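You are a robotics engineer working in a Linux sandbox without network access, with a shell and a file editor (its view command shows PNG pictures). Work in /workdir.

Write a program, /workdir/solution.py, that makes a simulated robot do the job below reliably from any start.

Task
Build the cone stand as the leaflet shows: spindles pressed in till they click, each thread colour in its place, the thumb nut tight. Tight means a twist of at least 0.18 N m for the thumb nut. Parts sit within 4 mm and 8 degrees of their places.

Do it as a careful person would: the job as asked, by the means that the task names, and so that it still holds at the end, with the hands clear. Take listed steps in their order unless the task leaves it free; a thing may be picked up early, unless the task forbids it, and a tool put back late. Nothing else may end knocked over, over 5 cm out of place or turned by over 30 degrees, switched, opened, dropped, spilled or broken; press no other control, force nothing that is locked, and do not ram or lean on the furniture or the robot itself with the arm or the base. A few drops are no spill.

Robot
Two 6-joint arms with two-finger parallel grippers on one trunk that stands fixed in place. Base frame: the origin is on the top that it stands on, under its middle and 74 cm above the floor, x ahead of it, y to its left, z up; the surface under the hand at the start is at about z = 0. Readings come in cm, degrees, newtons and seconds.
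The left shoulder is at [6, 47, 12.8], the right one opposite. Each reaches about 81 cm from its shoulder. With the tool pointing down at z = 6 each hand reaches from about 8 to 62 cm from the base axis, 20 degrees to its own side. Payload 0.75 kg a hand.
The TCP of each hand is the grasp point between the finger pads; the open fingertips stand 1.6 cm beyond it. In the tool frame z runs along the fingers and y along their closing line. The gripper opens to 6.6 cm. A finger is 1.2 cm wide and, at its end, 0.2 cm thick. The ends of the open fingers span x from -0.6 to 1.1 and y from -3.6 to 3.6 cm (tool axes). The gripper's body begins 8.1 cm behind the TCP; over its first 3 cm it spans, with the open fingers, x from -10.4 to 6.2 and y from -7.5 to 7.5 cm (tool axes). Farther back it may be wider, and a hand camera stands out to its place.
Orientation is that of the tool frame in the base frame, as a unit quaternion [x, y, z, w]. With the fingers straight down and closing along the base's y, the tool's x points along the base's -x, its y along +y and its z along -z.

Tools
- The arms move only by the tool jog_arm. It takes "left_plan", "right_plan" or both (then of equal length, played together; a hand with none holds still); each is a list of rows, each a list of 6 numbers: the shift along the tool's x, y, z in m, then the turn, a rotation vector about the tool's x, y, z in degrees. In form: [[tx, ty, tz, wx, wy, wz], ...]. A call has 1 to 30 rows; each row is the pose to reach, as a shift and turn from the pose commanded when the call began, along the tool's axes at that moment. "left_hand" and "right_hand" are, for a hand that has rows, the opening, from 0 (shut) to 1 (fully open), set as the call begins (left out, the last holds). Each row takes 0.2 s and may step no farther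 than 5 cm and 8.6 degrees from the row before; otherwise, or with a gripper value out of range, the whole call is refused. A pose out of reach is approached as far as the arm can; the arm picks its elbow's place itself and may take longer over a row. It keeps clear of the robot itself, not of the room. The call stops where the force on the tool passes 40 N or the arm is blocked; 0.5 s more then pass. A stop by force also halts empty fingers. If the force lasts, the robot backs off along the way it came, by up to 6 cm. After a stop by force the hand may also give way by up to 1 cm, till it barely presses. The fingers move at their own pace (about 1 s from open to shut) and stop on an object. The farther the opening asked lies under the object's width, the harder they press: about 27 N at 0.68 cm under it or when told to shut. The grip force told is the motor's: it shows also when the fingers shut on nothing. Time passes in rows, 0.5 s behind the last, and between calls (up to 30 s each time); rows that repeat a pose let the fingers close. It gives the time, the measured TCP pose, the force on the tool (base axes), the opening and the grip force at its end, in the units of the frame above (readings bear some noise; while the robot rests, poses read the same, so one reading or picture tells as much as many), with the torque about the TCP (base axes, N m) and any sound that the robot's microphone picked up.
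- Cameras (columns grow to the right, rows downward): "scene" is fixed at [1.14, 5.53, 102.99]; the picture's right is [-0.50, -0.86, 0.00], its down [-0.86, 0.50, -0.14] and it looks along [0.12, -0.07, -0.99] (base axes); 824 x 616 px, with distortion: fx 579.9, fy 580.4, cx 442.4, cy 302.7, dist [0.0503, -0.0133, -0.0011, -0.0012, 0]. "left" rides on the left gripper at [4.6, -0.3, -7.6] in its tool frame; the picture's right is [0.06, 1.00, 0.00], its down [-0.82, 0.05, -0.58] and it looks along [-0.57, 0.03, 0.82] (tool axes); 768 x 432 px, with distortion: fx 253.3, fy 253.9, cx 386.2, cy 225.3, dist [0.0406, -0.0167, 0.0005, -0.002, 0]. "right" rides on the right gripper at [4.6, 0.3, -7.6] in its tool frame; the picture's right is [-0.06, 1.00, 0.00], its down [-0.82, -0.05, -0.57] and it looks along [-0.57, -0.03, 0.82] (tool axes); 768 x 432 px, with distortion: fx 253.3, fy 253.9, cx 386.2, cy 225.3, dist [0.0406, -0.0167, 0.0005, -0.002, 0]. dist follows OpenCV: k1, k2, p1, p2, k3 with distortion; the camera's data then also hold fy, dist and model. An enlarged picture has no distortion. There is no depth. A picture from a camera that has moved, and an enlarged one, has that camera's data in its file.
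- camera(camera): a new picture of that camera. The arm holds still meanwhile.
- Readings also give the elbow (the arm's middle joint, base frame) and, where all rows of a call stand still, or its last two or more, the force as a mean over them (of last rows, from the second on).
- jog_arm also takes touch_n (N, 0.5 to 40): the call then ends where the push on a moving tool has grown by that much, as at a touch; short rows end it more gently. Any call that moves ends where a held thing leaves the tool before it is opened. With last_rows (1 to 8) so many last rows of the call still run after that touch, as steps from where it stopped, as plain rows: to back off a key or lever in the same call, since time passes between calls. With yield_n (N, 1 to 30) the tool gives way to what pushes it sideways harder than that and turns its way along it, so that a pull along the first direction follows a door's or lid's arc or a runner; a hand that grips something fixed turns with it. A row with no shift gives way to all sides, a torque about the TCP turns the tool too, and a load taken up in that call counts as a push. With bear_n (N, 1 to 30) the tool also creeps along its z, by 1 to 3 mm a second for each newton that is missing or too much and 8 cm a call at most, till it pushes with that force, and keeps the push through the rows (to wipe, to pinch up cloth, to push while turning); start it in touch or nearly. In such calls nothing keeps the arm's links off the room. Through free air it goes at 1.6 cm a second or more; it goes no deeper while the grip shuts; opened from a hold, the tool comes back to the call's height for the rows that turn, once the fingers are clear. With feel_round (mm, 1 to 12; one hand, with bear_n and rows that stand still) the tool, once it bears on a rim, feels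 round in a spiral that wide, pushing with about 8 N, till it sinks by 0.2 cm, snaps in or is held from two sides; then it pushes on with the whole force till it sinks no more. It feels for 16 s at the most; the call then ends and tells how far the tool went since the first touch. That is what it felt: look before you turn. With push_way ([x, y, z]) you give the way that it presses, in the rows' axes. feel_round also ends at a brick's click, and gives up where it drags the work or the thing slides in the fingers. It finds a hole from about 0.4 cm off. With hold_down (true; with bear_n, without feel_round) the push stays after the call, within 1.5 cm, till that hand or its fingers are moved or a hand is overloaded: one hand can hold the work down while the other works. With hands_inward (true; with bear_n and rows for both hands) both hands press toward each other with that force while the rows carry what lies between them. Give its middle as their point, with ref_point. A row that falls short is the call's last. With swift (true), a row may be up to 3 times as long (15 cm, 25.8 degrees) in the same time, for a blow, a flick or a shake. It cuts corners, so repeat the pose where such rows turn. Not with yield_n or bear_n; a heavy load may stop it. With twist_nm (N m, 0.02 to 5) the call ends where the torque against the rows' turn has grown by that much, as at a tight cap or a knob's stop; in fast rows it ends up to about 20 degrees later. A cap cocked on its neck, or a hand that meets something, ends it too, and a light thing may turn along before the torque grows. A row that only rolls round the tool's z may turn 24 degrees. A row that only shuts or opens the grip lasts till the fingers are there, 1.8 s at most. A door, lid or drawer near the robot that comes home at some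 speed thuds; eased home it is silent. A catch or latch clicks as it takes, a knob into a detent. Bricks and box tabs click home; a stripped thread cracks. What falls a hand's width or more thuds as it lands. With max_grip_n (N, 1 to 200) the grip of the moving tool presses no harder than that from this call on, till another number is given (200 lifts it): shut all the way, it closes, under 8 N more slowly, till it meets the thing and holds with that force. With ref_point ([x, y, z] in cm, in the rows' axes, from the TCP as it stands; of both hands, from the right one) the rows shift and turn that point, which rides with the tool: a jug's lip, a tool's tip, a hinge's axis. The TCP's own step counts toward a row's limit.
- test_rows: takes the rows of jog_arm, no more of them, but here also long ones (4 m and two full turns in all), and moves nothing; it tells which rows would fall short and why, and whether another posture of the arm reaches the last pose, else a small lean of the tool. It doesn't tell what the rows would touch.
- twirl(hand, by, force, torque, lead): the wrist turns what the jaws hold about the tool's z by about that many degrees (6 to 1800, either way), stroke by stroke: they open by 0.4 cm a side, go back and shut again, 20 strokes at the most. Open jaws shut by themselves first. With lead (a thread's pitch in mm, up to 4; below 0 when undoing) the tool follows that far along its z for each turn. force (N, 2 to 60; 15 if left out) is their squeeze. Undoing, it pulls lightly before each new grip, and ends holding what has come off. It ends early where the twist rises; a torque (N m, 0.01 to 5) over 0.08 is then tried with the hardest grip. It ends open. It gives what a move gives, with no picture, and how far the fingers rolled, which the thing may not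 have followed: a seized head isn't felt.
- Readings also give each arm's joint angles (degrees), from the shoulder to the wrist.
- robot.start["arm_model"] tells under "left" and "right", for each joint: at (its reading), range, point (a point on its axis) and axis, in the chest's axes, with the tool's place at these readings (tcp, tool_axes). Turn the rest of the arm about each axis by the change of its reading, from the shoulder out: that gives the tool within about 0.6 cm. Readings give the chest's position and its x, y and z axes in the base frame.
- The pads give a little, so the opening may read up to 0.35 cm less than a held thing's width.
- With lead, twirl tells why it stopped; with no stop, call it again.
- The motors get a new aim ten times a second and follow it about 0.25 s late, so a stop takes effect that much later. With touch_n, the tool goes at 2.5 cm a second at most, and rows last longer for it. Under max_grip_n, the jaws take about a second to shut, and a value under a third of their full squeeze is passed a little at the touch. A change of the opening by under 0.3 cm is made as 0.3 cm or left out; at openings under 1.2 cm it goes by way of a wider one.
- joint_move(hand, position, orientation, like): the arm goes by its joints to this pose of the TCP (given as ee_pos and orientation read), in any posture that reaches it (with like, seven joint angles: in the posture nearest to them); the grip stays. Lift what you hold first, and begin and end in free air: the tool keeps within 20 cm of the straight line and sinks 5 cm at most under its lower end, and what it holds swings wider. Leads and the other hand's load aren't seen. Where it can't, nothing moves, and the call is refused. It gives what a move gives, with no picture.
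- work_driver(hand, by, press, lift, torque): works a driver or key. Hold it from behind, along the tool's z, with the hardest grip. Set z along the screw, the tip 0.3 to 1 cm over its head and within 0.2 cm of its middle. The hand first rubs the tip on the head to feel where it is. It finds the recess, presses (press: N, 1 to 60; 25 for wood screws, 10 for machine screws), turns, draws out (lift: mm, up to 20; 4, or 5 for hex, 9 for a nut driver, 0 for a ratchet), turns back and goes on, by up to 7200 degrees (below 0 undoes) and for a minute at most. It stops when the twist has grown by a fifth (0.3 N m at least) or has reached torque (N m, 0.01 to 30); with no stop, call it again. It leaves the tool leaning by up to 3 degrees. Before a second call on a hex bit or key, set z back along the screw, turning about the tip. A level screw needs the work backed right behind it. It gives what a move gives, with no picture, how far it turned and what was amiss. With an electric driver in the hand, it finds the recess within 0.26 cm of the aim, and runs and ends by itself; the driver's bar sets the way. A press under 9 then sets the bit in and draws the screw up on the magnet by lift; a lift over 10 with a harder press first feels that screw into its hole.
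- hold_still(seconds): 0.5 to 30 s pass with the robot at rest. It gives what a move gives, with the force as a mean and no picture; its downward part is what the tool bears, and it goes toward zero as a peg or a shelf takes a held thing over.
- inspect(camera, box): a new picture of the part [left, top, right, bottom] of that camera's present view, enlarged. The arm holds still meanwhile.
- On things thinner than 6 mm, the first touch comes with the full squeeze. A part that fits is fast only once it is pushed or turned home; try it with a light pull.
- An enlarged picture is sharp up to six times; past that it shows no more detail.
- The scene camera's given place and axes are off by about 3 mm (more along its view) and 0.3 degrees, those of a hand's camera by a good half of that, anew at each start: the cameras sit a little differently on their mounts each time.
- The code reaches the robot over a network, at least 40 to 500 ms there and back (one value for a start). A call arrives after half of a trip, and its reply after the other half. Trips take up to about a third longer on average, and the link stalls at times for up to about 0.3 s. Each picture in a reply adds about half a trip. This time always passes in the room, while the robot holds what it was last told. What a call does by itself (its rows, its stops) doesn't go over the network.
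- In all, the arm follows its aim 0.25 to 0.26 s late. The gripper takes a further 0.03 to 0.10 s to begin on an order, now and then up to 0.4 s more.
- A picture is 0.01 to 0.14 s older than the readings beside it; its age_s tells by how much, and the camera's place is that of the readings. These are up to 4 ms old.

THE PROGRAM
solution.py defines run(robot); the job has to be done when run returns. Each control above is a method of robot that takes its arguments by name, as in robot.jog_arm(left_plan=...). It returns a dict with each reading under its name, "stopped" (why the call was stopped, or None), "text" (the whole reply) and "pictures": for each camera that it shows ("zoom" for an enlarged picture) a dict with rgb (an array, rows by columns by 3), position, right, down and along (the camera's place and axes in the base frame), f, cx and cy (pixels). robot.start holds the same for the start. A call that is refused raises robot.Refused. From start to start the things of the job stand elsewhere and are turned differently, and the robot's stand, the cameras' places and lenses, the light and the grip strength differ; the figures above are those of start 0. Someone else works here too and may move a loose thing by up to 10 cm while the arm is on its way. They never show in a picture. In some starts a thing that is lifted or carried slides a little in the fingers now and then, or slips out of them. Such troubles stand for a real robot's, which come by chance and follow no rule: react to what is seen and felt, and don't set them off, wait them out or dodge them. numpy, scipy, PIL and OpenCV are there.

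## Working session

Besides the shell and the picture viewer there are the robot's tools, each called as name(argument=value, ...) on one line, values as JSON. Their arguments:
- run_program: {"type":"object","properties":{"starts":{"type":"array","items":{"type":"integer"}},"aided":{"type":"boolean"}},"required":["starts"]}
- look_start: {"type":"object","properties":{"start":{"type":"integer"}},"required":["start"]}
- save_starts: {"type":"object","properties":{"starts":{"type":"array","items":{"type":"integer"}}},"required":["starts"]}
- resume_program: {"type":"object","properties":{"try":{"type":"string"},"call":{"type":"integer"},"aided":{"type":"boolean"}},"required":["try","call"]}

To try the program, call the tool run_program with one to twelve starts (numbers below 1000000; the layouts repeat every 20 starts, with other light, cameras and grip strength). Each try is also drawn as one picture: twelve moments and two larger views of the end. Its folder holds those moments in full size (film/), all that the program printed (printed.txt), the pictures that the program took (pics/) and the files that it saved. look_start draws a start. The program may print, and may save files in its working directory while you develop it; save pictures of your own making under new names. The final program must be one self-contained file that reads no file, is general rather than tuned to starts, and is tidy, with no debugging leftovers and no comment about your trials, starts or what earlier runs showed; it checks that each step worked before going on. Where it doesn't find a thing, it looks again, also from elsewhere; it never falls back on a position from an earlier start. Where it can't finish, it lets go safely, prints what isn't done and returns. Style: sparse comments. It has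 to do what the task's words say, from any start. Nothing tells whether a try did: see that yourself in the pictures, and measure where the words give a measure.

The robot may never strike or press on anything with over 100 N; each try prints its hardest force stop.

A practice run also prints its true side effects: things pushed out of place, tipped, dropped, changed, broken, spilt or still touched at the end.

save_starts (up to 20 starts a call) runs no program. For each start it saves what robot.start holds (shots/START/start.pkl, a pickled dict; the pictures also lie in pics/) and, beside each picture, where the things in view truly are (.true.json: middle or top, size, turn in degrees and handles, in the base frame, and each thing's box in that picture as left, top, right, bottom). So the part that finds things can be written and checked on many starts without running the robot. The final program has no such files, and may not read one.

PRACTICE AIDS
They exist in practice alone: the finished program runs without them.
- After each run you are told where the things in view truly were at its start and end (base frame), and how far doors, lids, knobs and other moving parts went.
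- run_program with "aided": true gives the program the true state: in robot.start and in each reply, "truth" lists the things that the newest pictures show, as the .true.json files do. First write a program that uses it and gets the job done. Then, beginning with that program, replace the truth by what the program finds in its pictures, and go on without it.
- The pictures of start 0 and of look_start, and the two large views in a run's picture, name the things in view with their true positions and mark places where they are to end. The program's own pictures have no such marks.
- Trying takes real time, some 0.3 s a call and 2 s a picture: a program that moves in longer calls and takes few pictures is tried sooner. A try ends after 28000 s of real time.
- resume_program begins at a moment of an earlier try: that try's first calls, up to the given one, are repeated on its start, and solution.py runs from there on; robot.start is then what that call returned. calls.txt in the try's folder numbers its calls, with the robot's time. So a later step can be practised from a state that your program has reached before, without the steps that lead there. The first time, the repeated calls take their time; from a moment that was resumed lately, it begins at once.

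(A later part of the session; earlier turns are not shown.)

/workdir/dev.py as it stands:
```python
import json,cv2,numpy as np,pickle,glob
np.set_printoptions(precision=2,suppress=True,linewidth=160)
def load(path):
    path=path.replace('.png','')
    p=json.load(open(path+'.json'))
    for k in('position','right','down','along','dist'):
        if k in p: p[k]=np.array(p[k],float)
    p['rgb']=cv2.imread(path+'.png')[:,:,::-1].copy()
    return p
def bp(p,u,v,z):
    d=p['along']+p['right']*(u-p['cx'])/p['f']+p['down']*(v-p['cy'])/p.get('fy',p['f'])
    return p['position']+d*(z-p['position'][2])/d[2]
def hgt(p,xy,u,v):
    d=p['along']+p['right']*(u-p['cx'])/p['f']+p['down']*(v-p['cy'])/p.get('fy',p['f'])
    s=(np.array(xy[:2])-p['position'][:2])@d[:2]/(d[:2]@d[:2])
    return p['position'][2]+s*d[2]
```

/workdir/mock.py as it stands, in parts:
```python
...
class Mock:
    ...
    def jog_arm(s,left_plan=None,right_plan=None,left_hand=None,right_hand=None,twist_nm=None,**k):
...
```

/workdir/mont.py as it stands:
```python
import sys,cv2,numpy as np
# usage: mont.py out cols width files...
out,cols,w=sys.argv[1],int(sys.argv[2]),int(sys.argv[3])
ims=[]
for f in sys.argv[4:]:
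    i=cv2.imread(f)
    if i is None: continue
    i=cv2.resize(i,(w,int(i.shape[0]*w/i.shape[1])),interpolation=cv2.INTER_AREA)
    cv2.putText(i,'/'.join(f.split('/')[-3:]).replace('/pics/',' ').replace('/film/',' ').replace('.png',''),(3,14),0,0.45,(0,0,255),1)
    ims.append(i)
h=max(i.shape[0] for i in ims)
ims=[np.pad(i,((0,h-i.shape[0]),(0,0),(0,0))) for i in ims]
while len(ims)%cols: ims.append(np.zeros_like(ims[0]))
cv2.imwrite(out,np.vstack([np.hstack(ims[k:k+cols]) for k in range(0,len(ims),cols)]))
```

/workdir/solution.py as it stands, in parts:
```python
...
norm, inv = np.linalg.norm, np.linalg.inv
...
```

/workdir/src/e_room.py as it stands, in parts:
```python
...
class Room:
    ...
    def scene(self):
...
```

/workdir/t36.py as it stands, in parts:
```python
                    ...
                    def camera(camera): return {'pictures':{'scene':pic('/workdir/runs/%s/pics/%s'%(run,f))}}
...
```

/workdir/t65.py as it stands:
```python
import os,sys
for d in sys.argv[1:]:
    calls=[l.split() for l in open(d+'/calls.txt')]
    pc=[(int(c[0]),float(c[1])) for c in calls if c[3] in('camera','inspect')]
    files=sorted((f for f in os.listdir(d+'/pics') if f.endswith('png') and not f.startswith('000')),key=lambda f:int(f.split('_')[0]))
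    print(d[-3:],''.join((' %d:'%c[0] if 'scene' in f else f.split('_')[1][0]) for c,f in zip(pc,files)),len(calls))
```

```bash
cd /workdir; cmp solution.py old/final_031.py && echo same; ls runs/031_start280 runs/031_start280/film; head -5 runs/031_start280/calls.txt | cut -c1-250; tail -3 runs/031_start280/calls.txt | cut -c1-250; python3 t65.py runs/031_start* 2>&1 | cut -c1-420
```

```text
same
runs/031_start280:
calls.txt
film
film.png
pics
printed.txt
solution.py

runs/031_start280/film:
00_0s.png
01_61s.png
02_126s.png
03_198s.png
04_304s.png
05_453s.png
06_657s.png
07_767s.png
08_883s.png
09_1029s.png
10_1270s.png
11_1494s.png
1 3.8 s jog_arm
2 6.5 s jog_arm
3 6.8 s camera
4 18.9 s jog_arm
5 19.2 s camera
729 1482.7 s jog_arm
730 1488.5 s jog_arm
731 1494.0 s jog_arm
280  3:llllrrrlllrrr 34:zzlzlzl 75:zzlzlzl 106:zzlzzlzlzl 158:zzlzlzl 194:zzlzlzl 226:zzlzzlzlzl 292:zzrzrzr 325:zzrzrzr 357:zzrzrzr 390:zzrzrzr 423:zzrzrzr 461:zzrzrzr 495:zrzrzrzr 531:rzzrzrrrzr 577:zzzlzlzlzrrrrrrzr 731
281  3:lllllrrrrrlllrr 39:zzrzrzr 74:zzlzlzl 104:zzlzlzl 133:zzlzlzl 167:zzlzlzl 201:zlrllrlrzr 262:zzrzrzr 295:zzrzrzr 329:zzrzrlr 360:zzrzrzr 393:zzrzrzr 426:zzrzrzr 459:zrzrzrzr 497:rzzrzrrzr 540:zzzlzlzlzrrrrrrzr 694
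282  3: 6: 9: 12:llllll 28:llllrrrlllrrr 59:zzlzlzl 93:zzlzlzl 122:zzlzlzl 150:zzlzlzl 185:zzlzlzl 218:zzlzlzl 254:zzrzrzr 287:zzrzrzr 321:zzrzrzrrr 376:zzrzrzr 408:zzzrzrzr 442:zzrzrzr 475:zrzrzrzr 509:rzzrzrrzr 552:zlzzzlzlzlzrrrrrrzr 714
283  3:lllllrrrrr 26:zzlzlzl 57:zzlzlzl 84:zzlzlzl 112:zzlzzlzlzl 178:zzlzlzl 210:zzlzzlzlzl 280:zzrzrzr 313:zzrzrzr 345:zlrlrlrz 397:zzrzrzr 428:zzrzrzr 457:zzrzrzr 490:zrzrzrzr 528:rzzrzrrzr 583:zzzlzlzlzrrzrzrzrzrzrzrzrzrzrzrzrzrzrzrzrzrzrzrzrzrzrzrzrzrzrzrzrzrzrzr 884
284  3:lllllrrrrrlllrrr 40:zzlzlzl 74:zzlzlzl 100:zzlzlzl 128:zzlzlzl 163:zzlrlrl 196:zzlzlzl 231:zzrzrzr 266:zzrzrzr 296:zzrzrzrz 353:zzrzrzr 383:zzrzrzr 412:zzrzrzr 447:zrrzrzrzr 485:lzzlzllllzl 543:zzzlzlzlzllllllzl 696
285  3: 6: 9: 12: 15: 18: 23: 26: 29:llllrrrrlllrrr 62:zzlzlzl 103:zzlzlzl 130:zzlzlzl 161:zzlzlzl 194:zzlzlrl 229:zzlzlzl 267:zzrzrzr 298:zzrzrzr 328:zzrzrzrr 379:zzzrzrzr 413:zzzrzrzr 449:zzrzrzr 481:zr 497:zrzrzrzr 535:rzzrzrrzr 578:zzzlzlzlzllllllzl 730
286  3:llllrrrr 22:zzlzlzl 58:zzlzlzl 91:zzlzzlzzlzlzl 151:zzlzlzl 187:zzlzlzl 220:zzzlzzlzlzl 287:zzrzrzr 322:zzrzrzr 355:zlrzrzr 387:zzrzrzr 420:zzrzrzr 454:zzrzrzr 486:zrzrzrzr 523:rzzrzrrzr 569:zzzlzlzlzrrrrrrzr 720
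287  3:llllrrrlllrrr 34:zzlzlzl 60:zzlzlzl 94:zzlzlzl 136:zzlzlzl 175:zzlzlzl 206:zzlzlzl 241:zrzzrzrzr 277:zzrzrzr 311:zzrzrzr 343:zzrzrzr 376:zzrzrzr 412:zzrzrzr 447:zrzrzrzr 483:z 502:rzzrzrrrrzr 554:zzzlzlzlzrrrrrrrzr 721
288  3:llllrrr 20:zzlzlzl 57:zzlzlzl 84:zzlzzlzlzl 139:zzlzlzl 177:zzlzrlzlzl 234:zzlzzlzlzl 292:zzrzrzr 325:zzrzrzr 356:zzrzrzr 388:zzrzrzr 422:zzrzrzr 454:zzrzrzr 488:zrzrzrzr 526:z 537: 538:rzzrzrrzr 577:zzzlzlzlzrrrrrrrzr 734
289  3:llllrrrlllrr 32:zzlzlzl 64:zzlzlzl 99:zzlzlzl 125:zzlzlzl 162:zzlzlzl 195:zzlzlzl 228:zzrzrzr 267:zzrzrzr 300:zzzrzrzr 337:zzrzrzr 372:zzzrzrzr 411:zzrzrzr 445:zrzrzrzr 481:rzzrzrzzrzrrzr 548:zzzlzlzlzrrrrrrzr 711
290  3:lllllrrrrrlllrrr 40:zzlzlzl 69:zzlzlzl 97:zzlzlzl 128:zzlzlzl 161:zzlzlzl 194:zzlzlzl 229:zzrzrzr 262:zzrzrzr 297:z 307:r 310:zzrzrzrz 361:zzrzrzr 395:zzzrzrzr 429:zzrzrzr 460:zrzrzrzr 502:lzzlzllzl 545:zzzlzlzlzrrzrzrzrzrzrzrzrzrzrzrzrzrzrzrzrzrzrzrzrzrzrzrzrzrzllzl 887
291  3:llllrrrrr 24:zzlzlzl 56:zzlzlzl 87:zzlzlzl 118:zzlzlzl 155:zzlzlrl 190:zzlzlzl 222:zzrzrzr 257:zzrzrzr 292:zzrzrzrr 346:zzrzrzr 380:zzrzrzr 409:zzrzrzr 443:zrzrzrzr 479:rzzrzrrrzr 530:zzzlzlzlzrrrrrrrzr 695
```

View /workdir/runs/031_start283/film.png

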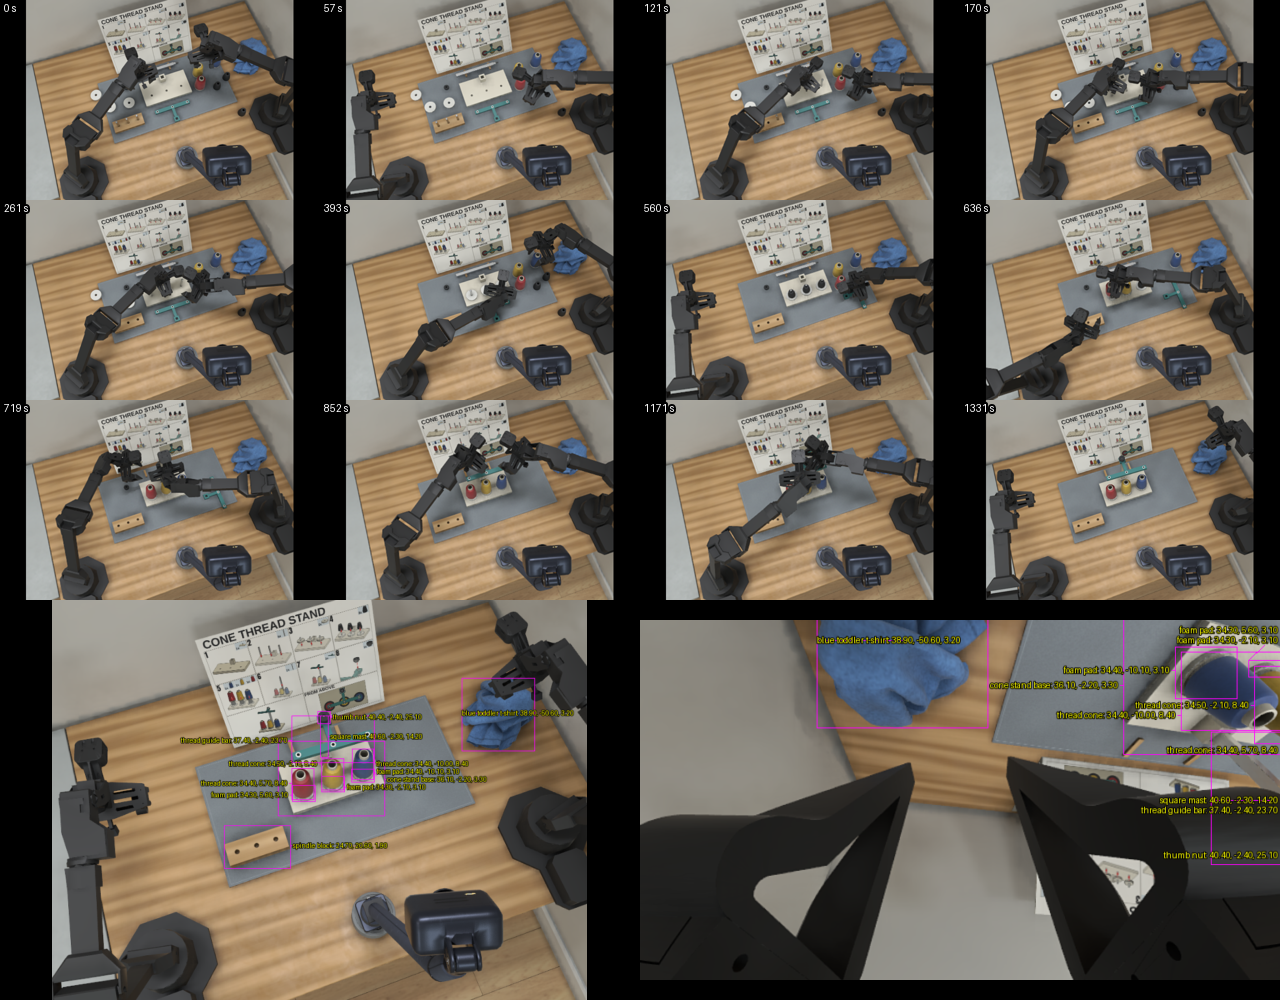

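```bash
cd /workdir; cat t65.py; python3 - <<'E'
for r,lo in (('283',610),('290',575),('289',580)):
    L=[l.split() for l in open('/workdir/runs/031_start%s/calls.txt'%r)]
    out=[];prev=0
    for l in L:
        n,t,k=int(l[0]),float(l[1]),l[3]
        if n>=lo: out.append('%s%.1f'%({'jog_arm':'','camera':'C','inspect':'\n%d Z'%n}.get(k,k),t-prev))
        prev=t
    print(r,' '.join(out)); print()
E
python3 mont.py /tmp/ends.png 4 400 runs/031_start*/film/11_*.png
```

```text
import os,sys
for d in sys.argv[1:]:
    calls=[l.split() for l in open(d+'/calls.txt')]
    pc=[(int(c[0]),float(c[1])) for c in calls if c[3] in('camera','inspect')]
    files=sorted((f for f in os.listdir(d+'/pics') if f.endswith('png') and not f.startswith('000')),key=lambda f:int(f.split('_')[0]))
    print(d[-3:],''.join((' %d:'%c[0] if 'scene' in f else f.split('_')[1][0]) for c,f in zip(pc,files)),len(calls))
283 1.4 1.8 
612 Z0.1 C0.1 6.1 2.9 
616 Z0.1 C0.1 2.2 C0.1 1.7 3.9 1.4 2.2 
624 Z0.1 C0.1 1.2 1.6 4.7 1.4 2.3 
631 Z0.2 C0.1 1.2 1.6 3.9 1.6 2.4 
638 Z0.2 C0.0 1.2 1.0 1.6 6.4 1.5 2.4 
646 Z0.2 C0.1 1.2 1.5 5.2 1.4 2.4 
653 Z0.1 C0.1 1.2 1.6 4.0 1.3 2.5 
660 Z0.2 C0.1 1.2 1.8 4.0 1.3 2.4 
667 Z0.2 C0.1 1.2 1.0 1.6 4.0 1.4 2.3 
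675 Z0.2 C0.1 1.1 1.0 1.6 6.3 1.3 2.2 
683 Z0.1 C0.1 1.3 1.5 5.7 1.6 2.4 
690 Z0.1 C0.1 1.2 1.6 4.8 1.6 2.4 
697 Z0.3 C0.1 1.2 1.5 5.3 1.4 2.4 
704 Z0.1 C0.1 1.2 1.6 6.1 1.6 2.5 
711 Z0.2 C0.1 1.2 1.5 6.1 1.4 2.4 
718 Z0.1 C0.1 1.2 1.0 1.6 6.1 1.4 2.5 
726 Z0.2 C0.1 1.2 1.6 6.1 1.4 2.6 
733 Z0.1 C0.1 1.2 1.6 4.1 1.4 2.6 
740 Z0.1 C0.1 1.3 1.5 4.2 1.6 2.6 
747 Z0.1 C0.1 1.3 1.5 6.2 1.8 2.5 
754 Z0.2 C0.1 1.2 1.6 4.2 1.5 2.6 
761 Z0.1 C0.1 1.2 1.6 4.2 1.4 2.5 
768 Z0.2 C0.1 1.2 1.6 4.6 1.5 2.6 
775 Z0.2 C0.1 1.1 1.6 6.2 1.4 2.4 
782 Z0.1 C0.1 1.3 0.9 1.8 4.6 1.4 2.6 
790 Z0.1 C0.1 1.3 1.6 6.6 1.4 2.4 
797 Z0.1 C0.1 1.3 1.5 6.0 1.5 2.4 
804 Z0.1 C0.1 1.2 1.4 6.3 1.6 2.4 
811 Z0.1 C0.1 1.2 1.6 6.7 1.5 2.4 
818 Z0.2 C0.0 1.2 1.6 3.0 1.5 1.8 1.6 2.9 1.4 1.8 1.5 3.0 1.6 1.7 1.6 5.5 1.4 2.7 
837 Z0.1 C0.1 1.2 1.0 0.9 1.6 3.0 1.5 1.8 1.0 0.9 1.6 3.0 1.7 1.8 0.9 1.2 1.0 1.5 3.0 1.3 1.9 1.0 1.5 4.4 1.6 2.5 
864 Z0.2 C0.1 1.2 0.9 1.6 3.0 1.3 1.8 1.6 4.3 1.5 1.9 0.9 1.0 1.6 1.6 1.4 1.0 1.5 4.3 5.4

290 2.5 
576 Z0.1 C0.1 2.3 C0.1 1.1 1.6 3.8 1.6 2.4 
585 Z0.2 C0.1 1.3 1.0 1.6 4.5 1.4 2.3 
593 Z0.2 C0.1 1.2 1.6 4.3 1.5 2.6 
600 Z0.2 C0.1 1.3 1.0 1.5 3.9 1.4 2.4 
608 Z0.1 C0.2 1.3 1.0 1.6 3.9 1.4 2.3 
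616 Z0.2 C0.2 1.2 1.6 3.8 1.6 2.2 
623 Z0.2 C0.1 1.3 1.6 3.9 1.4 2.2 
630 Z0.2 C0.1 1.3 1.5 5.2 1.4 2.2 
637 Z0.1 C0.2 1.2 1.0 1.6 5.1 1.4 2.2 
645 Z0.1 C0.1 1.3 1.0 1.8 3.9 1.4 2.2 
653 Z0.2 C0.1 1.2 1.6 4.3 1.6 2.2 
660 Z0.2 C0.1 1.2 1.0 1.6 3.9 1.4 2.2 
668 Z0.2 C0.1 1.2 1.0 1.6 5.2 1.4 2.4 
676 Z0.1 C0.2 1.3 1.6 5.5 1.4 2.4 
683 Z0.2 C0.1 1.3 1.6 5.1 1.8 2.4 
690 Z0.2 C0.1 1.3 1.0 1.0 1.6 4.5 1.4 2.4 
699 Z0.1 C0.2 1.2 1.0 1.6 3.9 1.4 2.3 
707 Z0.1 C0.2 1.2 1.0 1.0 1.4 4.4 1.4 2.4 
716 Z0.1 C0.1 1.3 1.4 4.0 1.4 2.4 
723 Z0.2 C0.1 1.3 1.6 3.0 1.4 1.8 1.6 3.0 1.4 1.8 1.5 3.0 1.6 1.8 1.6 4.4 1.4 2.4 
742 Z0.1 C0.2 1.3 0.9 1.0 1.6 3.0 1.4 1.8 1.0 1.6 3.8 1.6 1.8 1.0 0.9 1.6 3.0 1.6 1.8 1.0 1.6 6.0 1.4 2.3 
767 Z0.1 C0.2 1.2 1.0 1.6 3.0 1.4 1.8 1.6 3.0 1.6 1.8 1.0 1.6 3.0 1.4 1.8 1.6 4.8 1.6 2.2 
788 Z0.1 C0.1 1.3 1.4 3.0 1.4 1.8 1.6 3.0 1.6 1.9 1.7 3.0 1.6 1.8 1.4 4.5 1.6 2.4 
807 Z0.1 C0.1 1.3 1.0 1.0 1.5 3.0 1.6 1.8 1.6 3.0 1.4 2.0 1.6 3.0 1.4 1.8 1.0 0.9 1.0 1.6 4.1 1.4 2.4 
831 Z0.2 C0.1 1.2 1.0 1.6 3.0 1.4 1.8 1.6 3.0 1.5 1.8 1.7 4.0 5.3 5.5 3.9 
848 Z0.1 C0.1 2.3 C0.1 1.1 1.0 1.6 5.2 1.8 2.4 1.0 1.0 1.6 4.7 1.4 1.5 
864 Z0.2 C0.2 1.5 1.2 1.0 1.6 4.6 2.2 1.8 1.0 1.6 2.4 1.6 1.2 1.0 1.0 1.0 1.6 2.1 2.0 1.0 1.6 5.1 3.8

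289 
580 Z0.3 C0.3 5.6 3.6 5.6 
585 Z0.2 C0.3 2.5 C0.2 1.3 1.2 1.1 1.7 8.1 1.5 3.8 1.1 1.2 1.2 1.7 8.6 1.7 3.8 1.7 8.2 1.7 3.8 1.7 6.6 1.7 3.8 C0.2 1.3 1.1 1.7 6.6 2.5 3.8 1.1 1.7 8.2 1.5 3.7 1.8 9.3 1.8 3.9 1.5 7.5 1.5 3.7 C0.3 1.3 1.8 6.9 2.4 3.7 1.8 6.5 1.5 3.7 1.7 7.8 1.8 3.8 1.7 7.4 1.5 3.7 C0.3 1.3 1.7 6.6 1.5 3.9 1.7 7.8 1.5 3.8 1.1 1.7 7.3 1.8 3.7 1.8 10.5 1.5 3.7 C0.2 1.4 1.2 1.7 9.0 1.5 3.8 1.2 1.1 1.7 10.2 1.9 3.8 1.1 1.5 6.6 1.5 3.7 1.7 9.3 1.6 3.7 
690 Z0.3 C0.4 1.5 1.1 1.2 1.7 5.5 2.0 2.1 1.1 1.1 1.8 4.3 1.7 2.0 1.7 1.3 1.5 1.1 1.8 5.6 5.6
```

View /tmp/ends.png

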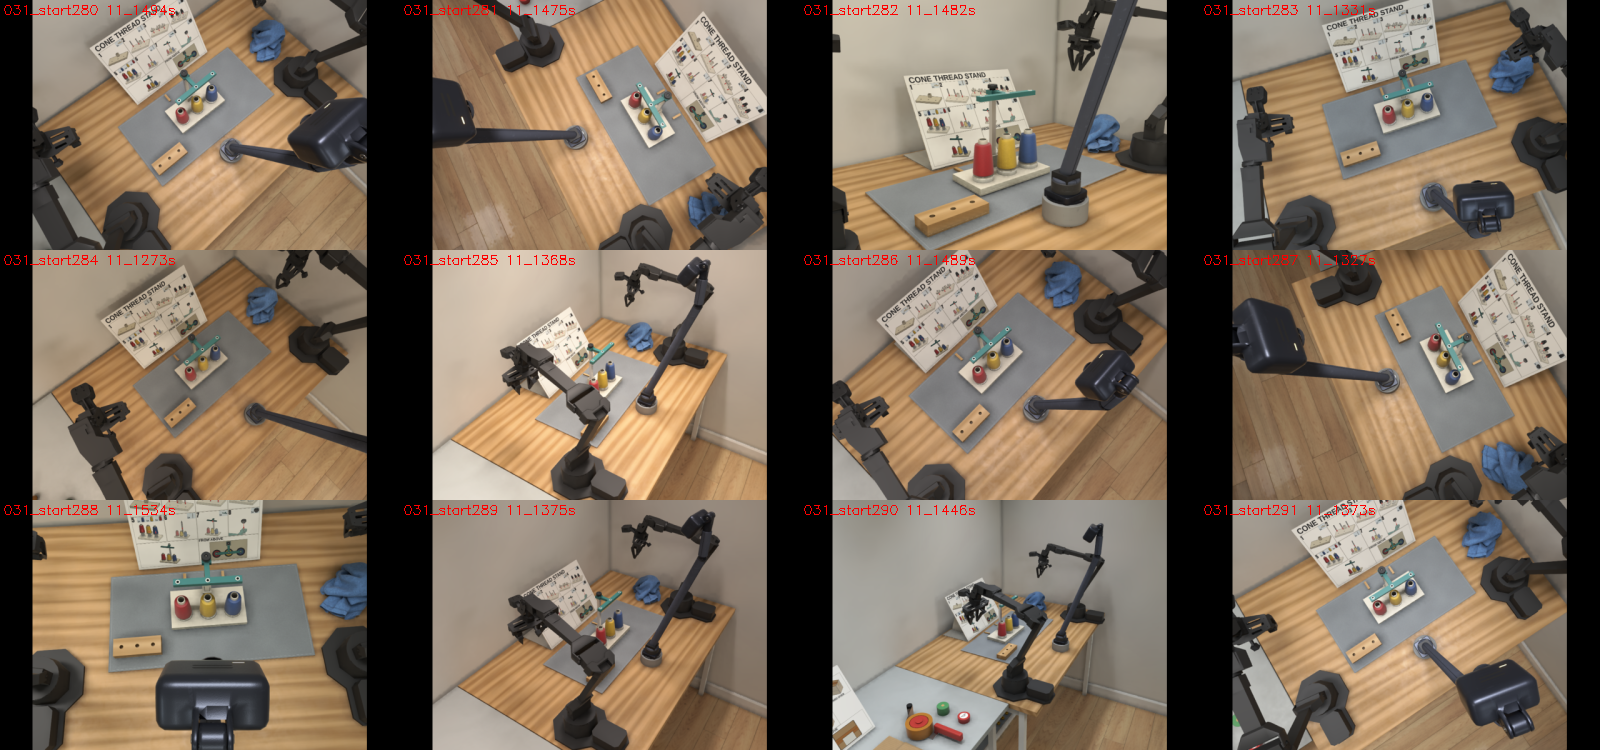

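```bash
cd /workdir; grep -n -A14 "def nut" src/dev.py; grep -n -B1 -A10 "def dev_near" src/dev.py; python3 - <<'E'
import json,glob
f=sorted(glob.glob('/workdir/shots/*/pics/*scene.true.json'))[0]
d=json.load(open(f)); L=d if isinstance(d,list) else d.get('things',d)
print([t for t in L if 'nut' in str(t)][:1])
E
tail -12 runs/031_start283/calls.txt; tail -12 runs/031_start290/calls.txt; grep -h "stroke" runs/030_start263/notes.txt | tail -14 | cut -c1-200
```

```text
12:    def nut(self, arm, tag):
13-        o = []
14-        for t in arm.reply.get('truth') or []:
15-            if t['name'] == 'thumb nut': o += [t['centre'], t['yaw']]
16-            if t['name'] in ('cone stand base', 'thread guide bar'): o += [t['name'][-3:], t['yaw'], t['tilt']]
17-        self.note(tag[:60], *o, 'Fz', arm.force[2], 'Tz', arm.reply[arm.name + '_ft_torque'][2], 'gap', arm.gap, arm.reply[arm.name + '_grasp_force'])
18:    def nut_test(self, *a): pass
19-    on = False; troubles = 0; most = 5; n = 0; log = []; tag = ''
20-    def overlay(self, links, D, matched, owner):
21-        self.last = (links, D, matched, owner)
22-    def draw(self, name):
23-        links, D, matched, owner = self.last; ims = {}
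24-        for k, (view, edges, place) in enumerate(links):
25-            im = ims.setdefault(id(view), view.rgb[:, :, ::-1].copy())
26-            if len(edges):
27-                for p, ok in zip(view.trace(place(D), edges)[0], matched[owner == k]):
28-                    cv2.circle(im, (int(p[0] * 16), int(p[1] * 16)), 20, (0, 200, 0) if ok else (0, 0, 255), -1, cv2.LINE_AA, 4)
29-        for j, im in enumerate(ims.values()):
30-            cv2.imwrite('%s_%d.jpg' % (name, j), im)
31-    def shot(self, tag):
32-        self.n += 1; self.draw('f%03d_%s' % (self.n, tag.replace(' ', '')))
45-        if 'foot_top_z' in t and (names is None or t['name'].split()[-1] in [n.split()[-1] for n in names]): DEV.note('   TRUE', tag, t['name'], t['centre'], t['yaw'], t['tilt'], t['foot_top_z'])
46:def dev_near(part):
47-    for t in DEV.truth:
48-        if 'foot_top_z' in t and t['name'].split()[-1] == part.name.split()[-1] and norm(np.array(t['centre'][:2]) - part.middle[:2]) < 5: DEV.note('   TRUE', t['name'], t['centre'], t['yaw'], t['tilt'], t['foot_top_z'])
49-def dev_say(arm, tag):
50-    DEV.note(' >', tag, 'tcp', arm.tool[:3, 3], 'tilt', angles(arm.tool @ spin(180, 1)), 'F', arm.force, 'gap', arm.gap)
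51-KINDS = [BASE, SPINDLE, PAD, HOLDER, *CONES, MAST, BAR, NUT, BLOCK, LEAFLET]
52-def dev_save(room, tag):
53-    import pickle
54-    st = dict(things=[(t.name, KINDS.index(t.kind), t.T, room.things.index(t.carrier) if t.carrier else None) for t in room.things], scene=room.scene_shift, first=room.first_scene if tag == 'ready' else None, mat=room.mat.T,
55-              arms=[{**{k: getattr(a, k) for k in ('offsets', 'shift', 'fix', 'slack', 'grasp', 'width', 'mount', 'told_mount', 'u', 'gap', 'pushed', 'leeway')}, 'held': room.things.index(a.held) if a.held else None,
56-                     'lens': (a.lens.f, a.lens.centre, a.lens.distortion)} for a in room.arms], calls=DEV.calls)
[{'name': 'thumb nut', 'centre': [36.9, 18.8, 1.4], 'size': [2.6, 2.6, 1.5], 'yaw': 127.0, 'tilt': 0, 'foot_top_z': [0.6, 2.1], 'box': [272, 242, 288, 257]}]
873 1309.2 s jog_arm
874 1310.7 s jog_arm
875 1312.6 s jog_arm
876 1313.5 s jog_arm
877 1314.5 s jog_arm
878 1316.1 s jog_arm
879 1317.7 s jog_arm
880 1319.1 s jog_arm
881 1320.1 s jog_arm
882 1321.6 s jog_arm
883 1325.9 s jog_arm
884 1331.3 s jog_arm
876 1424.2 s jog_arm
877 1425.4 s jog_arm
878 1426.4 s jog_arm
879 1427.4 s jog_arm
880 1428.4 s jog_arm
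881 1430.0 s jog_arm
882 1432.1 s jog_arm
883 1434.1 s jog_arm
884 1435.1 s jog_arm
885 1436.7 s jog_arm
886 1441.8 s jog_arm
887 1445.6 s jog_arm
stroke 26 0 79 row 22): the torque grew by the  ase -90. 0 bar -89. 4 [40.6, -2.4, 25.2] 160. Fz 2.2 Tz -0.05 gap 2.41 33.4
stroke 27 0 79 row 23): the torque grew by the  ase -90. 0 bar -89. 3 [40.7, -2.4, 25.1] 79. Fz 2.8 Tz -0.09 gap 2.41 33.
stroke 28 1 40 None ase -90. 0 bar -91. 4 [40.4, -2.4, 25.1] 37. Fz 2.1 Tz 0.11 gap 2.44 32.2
stroke 29 2 40 None ase -90. 0 bar -91. 3 [40.3, -2.5, 25.1] -3. Fz 1.7 Tz 0.11 gap 2.41 33.2
stroke 30 3 40 None ase -90. 0 bar -92. 3 [40.4, -2.5, 25.1] -43. Fz 2.1 Tz 0.14 gap 2.38 33.4
stroke 31 0 59 row 18): the torque grew by the  ase -90. 0 bar -91. 2 [40.4, -2.8, 25.1] -104. Fz -0.3 Tz -0.02 gap 2.32 33.
stroke 32 1 40 None ase -90. 0 bar -91. 2 [40.3, -2.6, 25.1] -145. Fz 1.5 Tz 0.12 gap 2.46 33.1
stroke 33 2 40 None ase -90. 0 bar -92. 2 [40.4, -2.6, 25.1] 175. Fz 2. Tz 0.12 gap 2.41 32.7
stroke 34 3 29 row 10): the torque grew by the  ase -90. 0 bar -91. 2 [40.3, -2.8, 25.1] 149. Fz 0.4 Tz -0.25 gap 2.41 32.9
stroke 35 0 8 row 3 : the torque grew by the a ase -90. 0 bar -91. 2 [40.3, -2.6, 25.1] 146. Fz 0.8 Tz -0.1 gap 2.41 32.8
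stroke 36 1 25 row 8 : the torque grew by the a ase -90. 0 bar -92. 2 [40.3, -2.6, 25.1] 134. Fz 1. Tz 0.12 gap 2.41 32.9
stroke 37 2 40 None ase -90. 1 bar -92. 3 [39.9, -3.0, 25.2] 132. Fz 0.7 Tz 0.3 gap 2.15 32.7
stroke 38 3 4 row 3 : the torque grew by the a ase -91. 0 bar -93. 1 [40.6, -2.7, 25.1] 131. Fz -2.3 Tz -0.03 gap 2.44 33.2
stroke end ase -91. 0 bar -92. 1 [40.5, -2.6, 25.1] 132. Fz -2.2 Tz -0.03 gap 4.44 0.
```

```bash
cd /workdir; cat > probe_nut.py <<'E'
import numpy as np
from scipy.spatial.transform import Rotation


def run(robot):
    s = robot.start
    hand = min(('left', 'right'), key=lambda h: s[h + '_finger_gap'])
    other = 'left' if hand == 'right' else 'right'
    R = Rotation.from_quat(s[hand + '_orientation'])
    down = R.inv().apply([0, 0, -1.0])
    print('hand', hand, 'gap', s[hand + '_finger_gap'], s[hand + '_ee_pos'])

    def yaws():
        r = robot.camera(camera=other)
        return {t['name'].split()[-1]: t['yaw'] for t in r.get('truth', []) if t['name'] in ('thumb nut', 'cone stand base', 'thread guide bar')}

    def roll(deg, **kw):
        n = max(3, int(abs(deg) / 2))
        rows = [[0, 0, 0, *(down * deg * (k + 1) / n)] for k in range(n)]
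        r = robot.jog_arm(**{hand + '_plan': rows + rows[-1:] * 2}, ref_point=[0.45, 0, 0.9], **kw)
        turned = (Rotation.from_quat(r[hand + '_orientation']) * R.inv()).as_rotvec(degrees=True)[2]
        return round(-turned, 1), r[hand + '_ft_torque'][2], r[hand + '_finger_gap'], r['stopped']

    print('before', yaws())
    for k in range(8):
        print('open', roll(2.5))
    roll(-20)
    robot.jog_arm(**{hand + '_plan': [[0] * 6] * 3, hand + '_hand': 0}, max_grip_n=200)
    print('shut', yaws())
    for k in range(10):
        print('shut', roll(2.5), yaws())
    robot.jog_arm(**{hand + '_plan': [[0] * 6] * 3, hand + '_hand': 0.67})
    print('after', yaws())
E
cp probe_nut.py solution.py
```

```text
(no output)
```

resume_program(try="031_start283", call=881, aided=true)

```text
start 283: the program ran to its end; ended at 1356 s after 34 calls; force stops 0; side effects: none; picture: runs/032_start283/film.png
truly, at the start (base frame, cm): cone stand base middle [36.2, -2.2, 3.3], turned -90.0 degrees; foam pad middle [35.9, 26.8, 1.1], turned 155.0 degrees; cone holder middle [28.5, -27.3, 2.9], turned 114.0 degrees; thread cone middle [32.0, -19.3, 5.4], turned -90.0 degrees; foam pad middle [34.9, 17.4, 1.1], turned -77.0 degrees; cone holder middle [11.8, -33.6, 2.3], turned 32.0 degrees; thread cone middle [38.9, -20.8, 5.4], turned 179.0 degrees; foam pad middle [44.5, 31.9, 0.8], turned 93.0 degrees; cone holder middle [31.7, -33.8, 2.9], turned -136.0 degrees; thread cone middle [41.2, -31.6, 5.4], turned 17.0 degrees; square mast middle [47.7, -1.7, 2.0], turned 39.0 degrees; thread guide bar middle [22.2, -2.2, 1.2], turned 90.0 degrees; steel spindle middle [24.7, 25.3, 5.4], turned 90.0 degrees; steel spindle middle [24.7, 20.5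, 5.4], turned 90.0 degrees; steel spindle middle [24.7, 15.7, 5.4], turned 90.0 degrees; thumb nut middle [43.2, 16.3, 1.4], turned 90.0 degrees
truly, at the end (base frame, cm): cone stand base middle [36.2, -2.2, 3.3], turned -90.0 degrees; foam pad middle [34.3, -2.1, 3.1], turned 94.0 degrees; thread cone middle [34.5, 5.7, 8.4], turned -76.0 degrees; thread cone middle [34.5, -2.1, 8.4], turned -136.0 degrees; foam pad middle [34.4, -10.0, 3.1], turned 4.0 degrees; thread cone middle [34.5, -10.0, 8.4], turned 25.0 degrees; square mast middle [40.6, -2.2, 14.2], turned 179.0 degrees; thread guide bar middle [37.5, -2.1, 23.7], turned -92.0 degrees; thumb nut middle [40.5, -2.2, 25.0], turned 85.0 degrees; cone stand board middle [34.2, -2.2, 0.7], turned -90.0 degrees; cone stand leaflet middle [62.2, -2.2, 13.3], turned -90.0 degrees; spindle block middle [24.7, 20.6, 1.9], turned -90.0 degrees
hand right gap 4.41 [41.52, -3.56, 27.33]
before {'base': -90.0, 'bar': -91.0, 'nut': 92.0}
open (np.float64(1.8), 0.12, 4.41, None)
open (np.float64(4.7), 0.08, 4.41, None)
open (np.float64(7.0), 0.06, 4.41, None)
open (np.float64(9.3), 0.05, 4.41, None)
open (np.float64(12.0), 0.04, 4.41, None)
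open (np.float64(14.6), 0.09, 4.41, None)
open (np.float64(17.2), 0.1, 4.41, None)
open (np.float64(19.5), 0.07, 4.41, None)
shut {'base': -90.0, 'bar': -91.0, 'nut': 92.0}
shut (np.float64(1.5), 0.23, 2.45, None) {'base': -90.0, 'bar': -92.0, 'nut': 91.0}
shut (np.float64(3.8), 0.32, 2.43, None) {'base': -90.0, 'bar': -92.0, 'nut': 90.0}
shut (np.float64(6.1), 0.38, 2.43, None) {'base': -90.0, 'bar': -93.0, 'nut': 89.0}
shut (np.float64(8.5), 0.44, 2.43, None) {'base': -90.0, 'bar': -93.0, 'nut': 88.0}
shut (np.float64(11.0), 0.43, 2.43, None) {'base': -90.0, 'bar': -94.0, 'nut': 87.0}
shut (np.float64(13.6), 0.43, 2.45, None) {'base': -90.0, 'bar': -94.0, 'nut': 86.0}
shut (np.float64(16.3), 0.42, 2.45, None) {'base': -90.0, 'bar': -94.0, 'nut': 84.0}
shut (np.float64(18.5), 0.42, 2.45, None) {'base': -90.0, 'bar': -94.0, 'nut': 84.0}
shut (np.float64(21.1), 0.44, 2.47, None) {'base': -90.0, 'bar': -94.0, 'nut': 83.0}
shut (np.float64(23.4), 0.41, 2.47, None) {'base': -90.0, 'bar': -94.0, 'nut': 83.0}
after {'base': -90.0, 'bar': -92.0, 'nut': 85.0}
```

```bash
cd /workdir; cp old/final_031.py solution.py
```

```text
(no output)
```

```bash
cd /workdir; cmp solution.py runs/031_start280/solution.py && echo "solution.py is the tested file"; grep -n "open(\|pickle\|DEV\|truth" solution.py; python3 - <<'E'
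import os,subprocess
fs=[]
for r,lo,hi in (('285',481,500),('287',483,504),('288',526,545),('290',297,316),('282',552,575)):
    d='/workdir/runs/031_start'+r
    calls=[l.split() for l in open(d+'/calls.txt')]
    pc=[int(c[0]) for c in calls if c[3] in('camera','inspect')]
    files=sorted((f for f in os.listdir(d+'/pics') if f.endswith('png') and not f.startswith('000')),key=lambda f:int(f.split('_')[0]))
    sel=[(c,f) for c,f in zip(pc,files) if lo<=c<=hi][:5]
    print(r,sel,' '.join('%s:%.1f'%(c[0],float(c[1])-float(p[1])) for p,c in zip(calls,calls[1:]) if lo<=int(c[0])<=hi))
    row=[d+'/pics/'+f for c,f in sel]; fs+=row+row[-1:]*(5-len(row))
subprocess.run(['python3','mont.py','/tmp/re.png','5','400']+fs)
E
```

```text
solution.py is the tested file
285 [(481, '519_scene.png'), (483, '521_zoom.png'), (486, '524_right.png'), (497, '535_scene.png'), (499, '537_zoom.png')] 481:0.4 482:6.6 483:0.2 484:7.9 485:2.7 486:0.1 487:2.3 488:1.6 489:1.1 490:1.0 491:1.1 492:1.2 493:1.9 494:1.4 495:3.7 496:5.9 497:0.1 498:3.9 499:0.1 500:7.1
287 [(483, '524_scene.png'), (485, '526_zoom.png'), (502, '543_scene.png')] 483:0.3 484:7.4 485:0.1 486:1.8 487:1.1 488:1.8 489:1.6 490:1.8 491:8.9 492:1.0 493:1.0 494:1.1 495:1.0 496:1.0 497:1.1 498:1.0 499:1.1 500:1.4 501:1.8 502:0.1 503:7.0 504:6.6
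288 [(526, '572_scene.png'), (528, '574_zoom.png'), (537, '583_scene.png'), (538, '584_scene.png'), (540, '586_right.png')] 526:0.8 527:7.8 528:0.4 529:2.3 530:1.9 531:1.9 532:2.2 533:8.6 534:4.2 535:7.1 536:2.4 537:0.4 538:0.7 539:5.8 540:0.4 541:2.2 542:2.0 543:2.0 544:2.1 545:6.6
290 [(297, '330_scene.png'), (299, '332_zoom.png'), (307, '340_scene.png'), (309, '342_right.png'), (310, '343_scene.png')] 297:0.3 298:7.8 299:0.1 300:1.5 301:1.6 302:1.6 303:1.8 304:2.4 305:3.4 306:5.3 307:0.1 308:26.3 309:0.1 310:6.6 311:4.7 312:0.1 313:1.5 314:1.0 315:1.6 316:1.4
282 [(552, '593_scene.png'), (554, '595_zoom.png'), (555, '596_left.png'), (557, '598_zoom.png'), (566, '607_zoom.png')] 552:0.5 553:5.0 554:0.3 555:0.3 556:2.4 557:0.2 558:1.8 559:1.8 560:1.1 561:1.8 562:1.9 563:4.7 564:5.0 565:4.2 566:0.2 567:7.1 568:1.3 569:0.3 570:0.3 571:1.9 572:1.2 573:1.1 574:1.1 575:1.2
```

View /tmp/re.png

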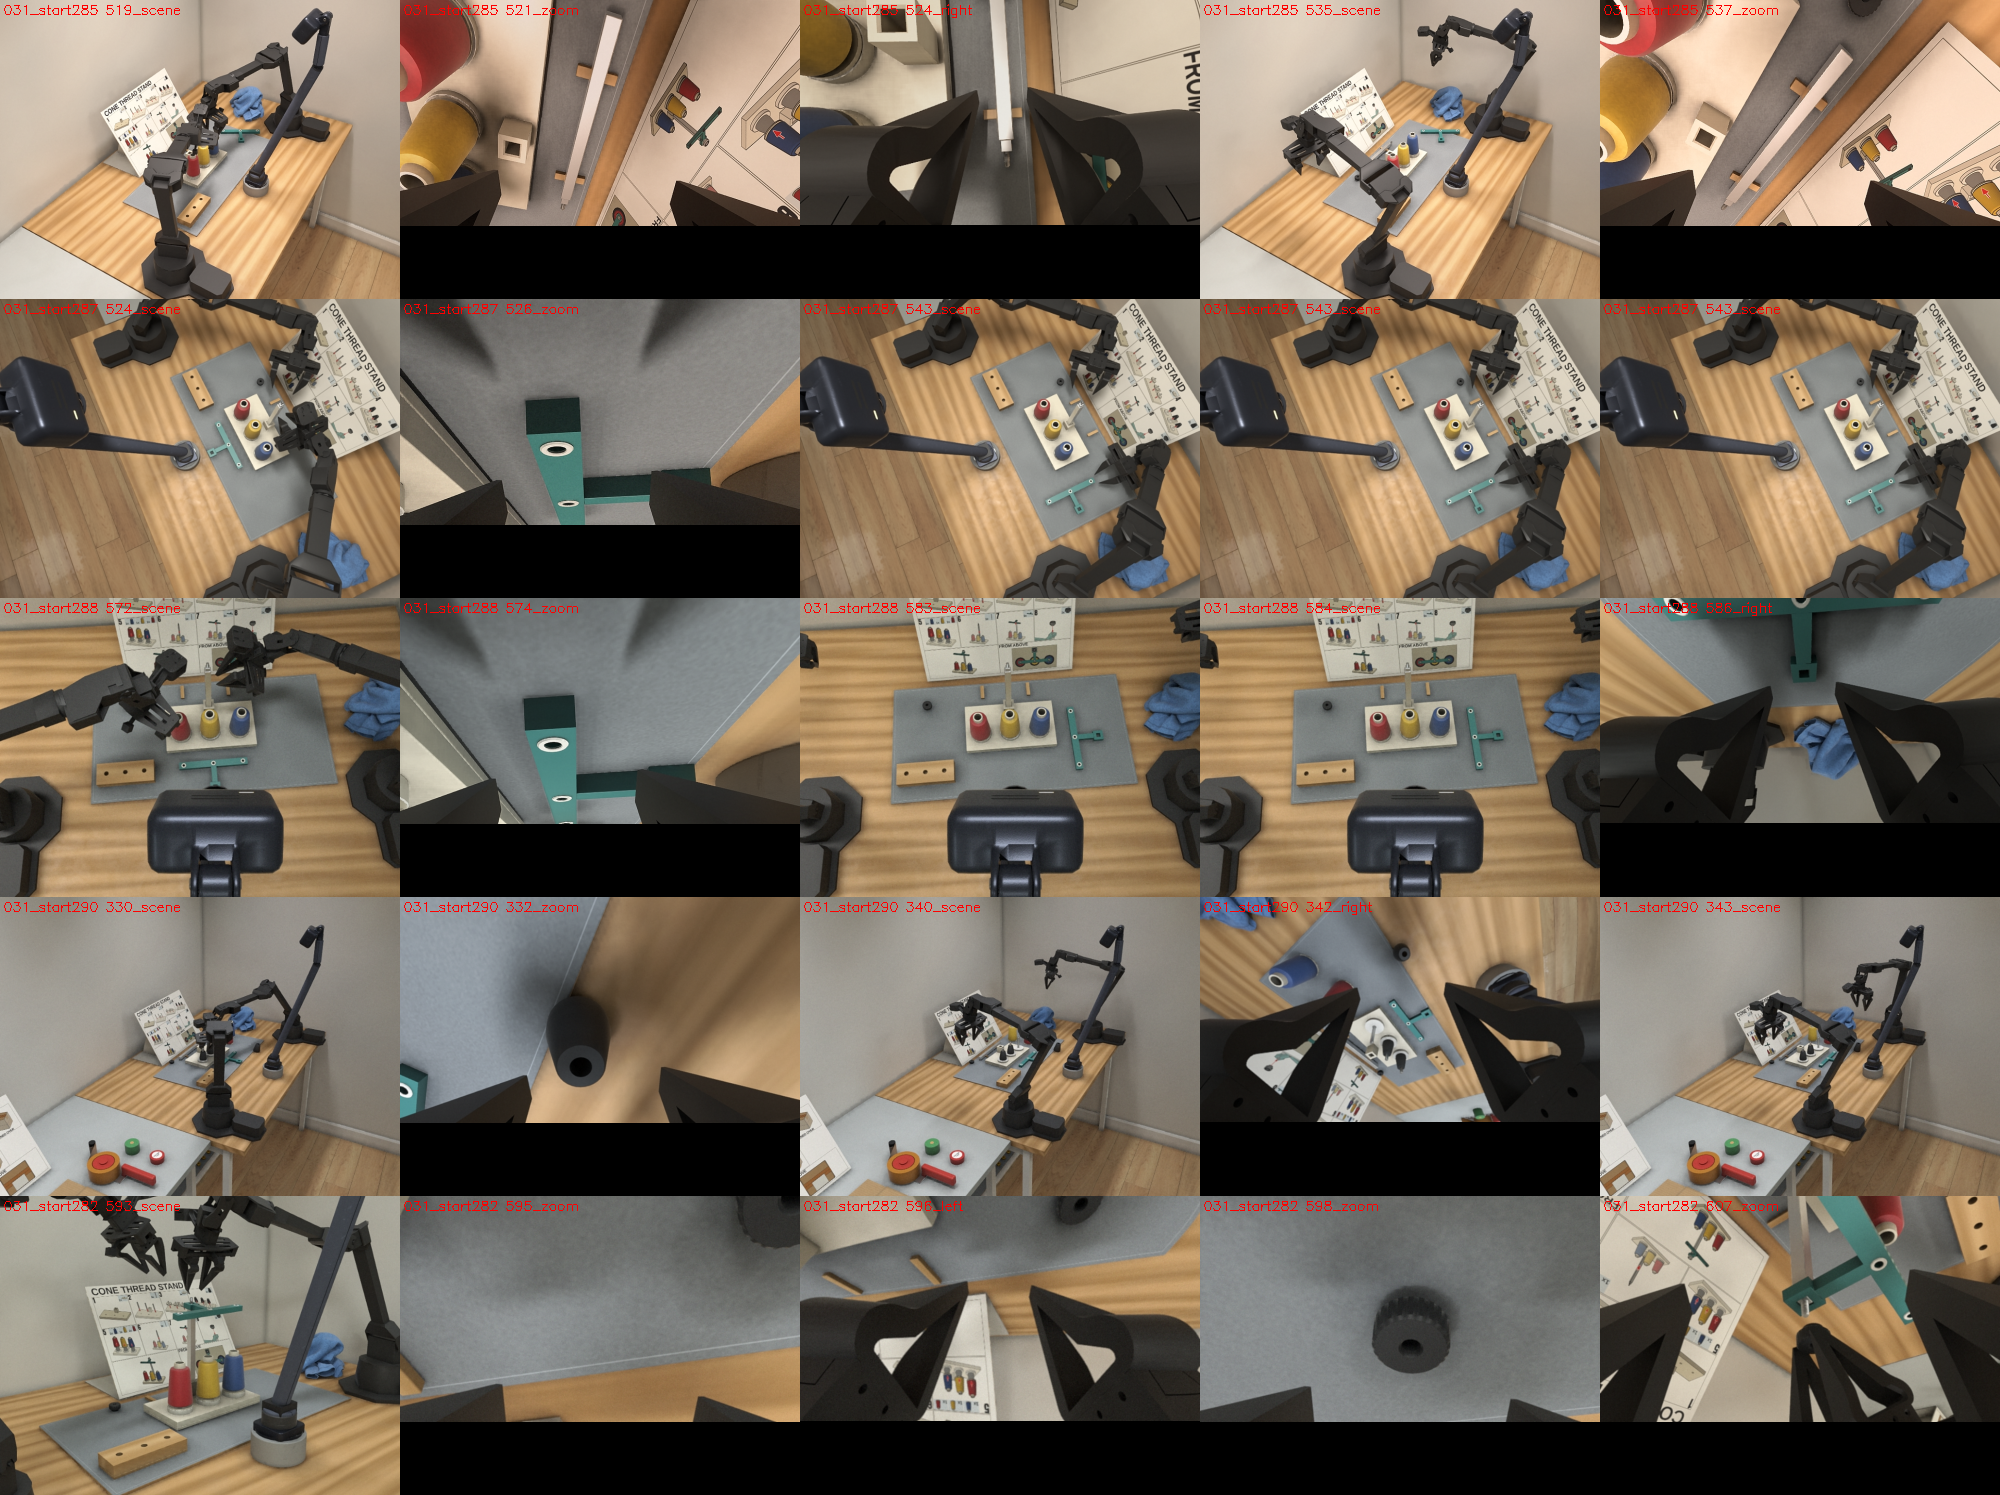

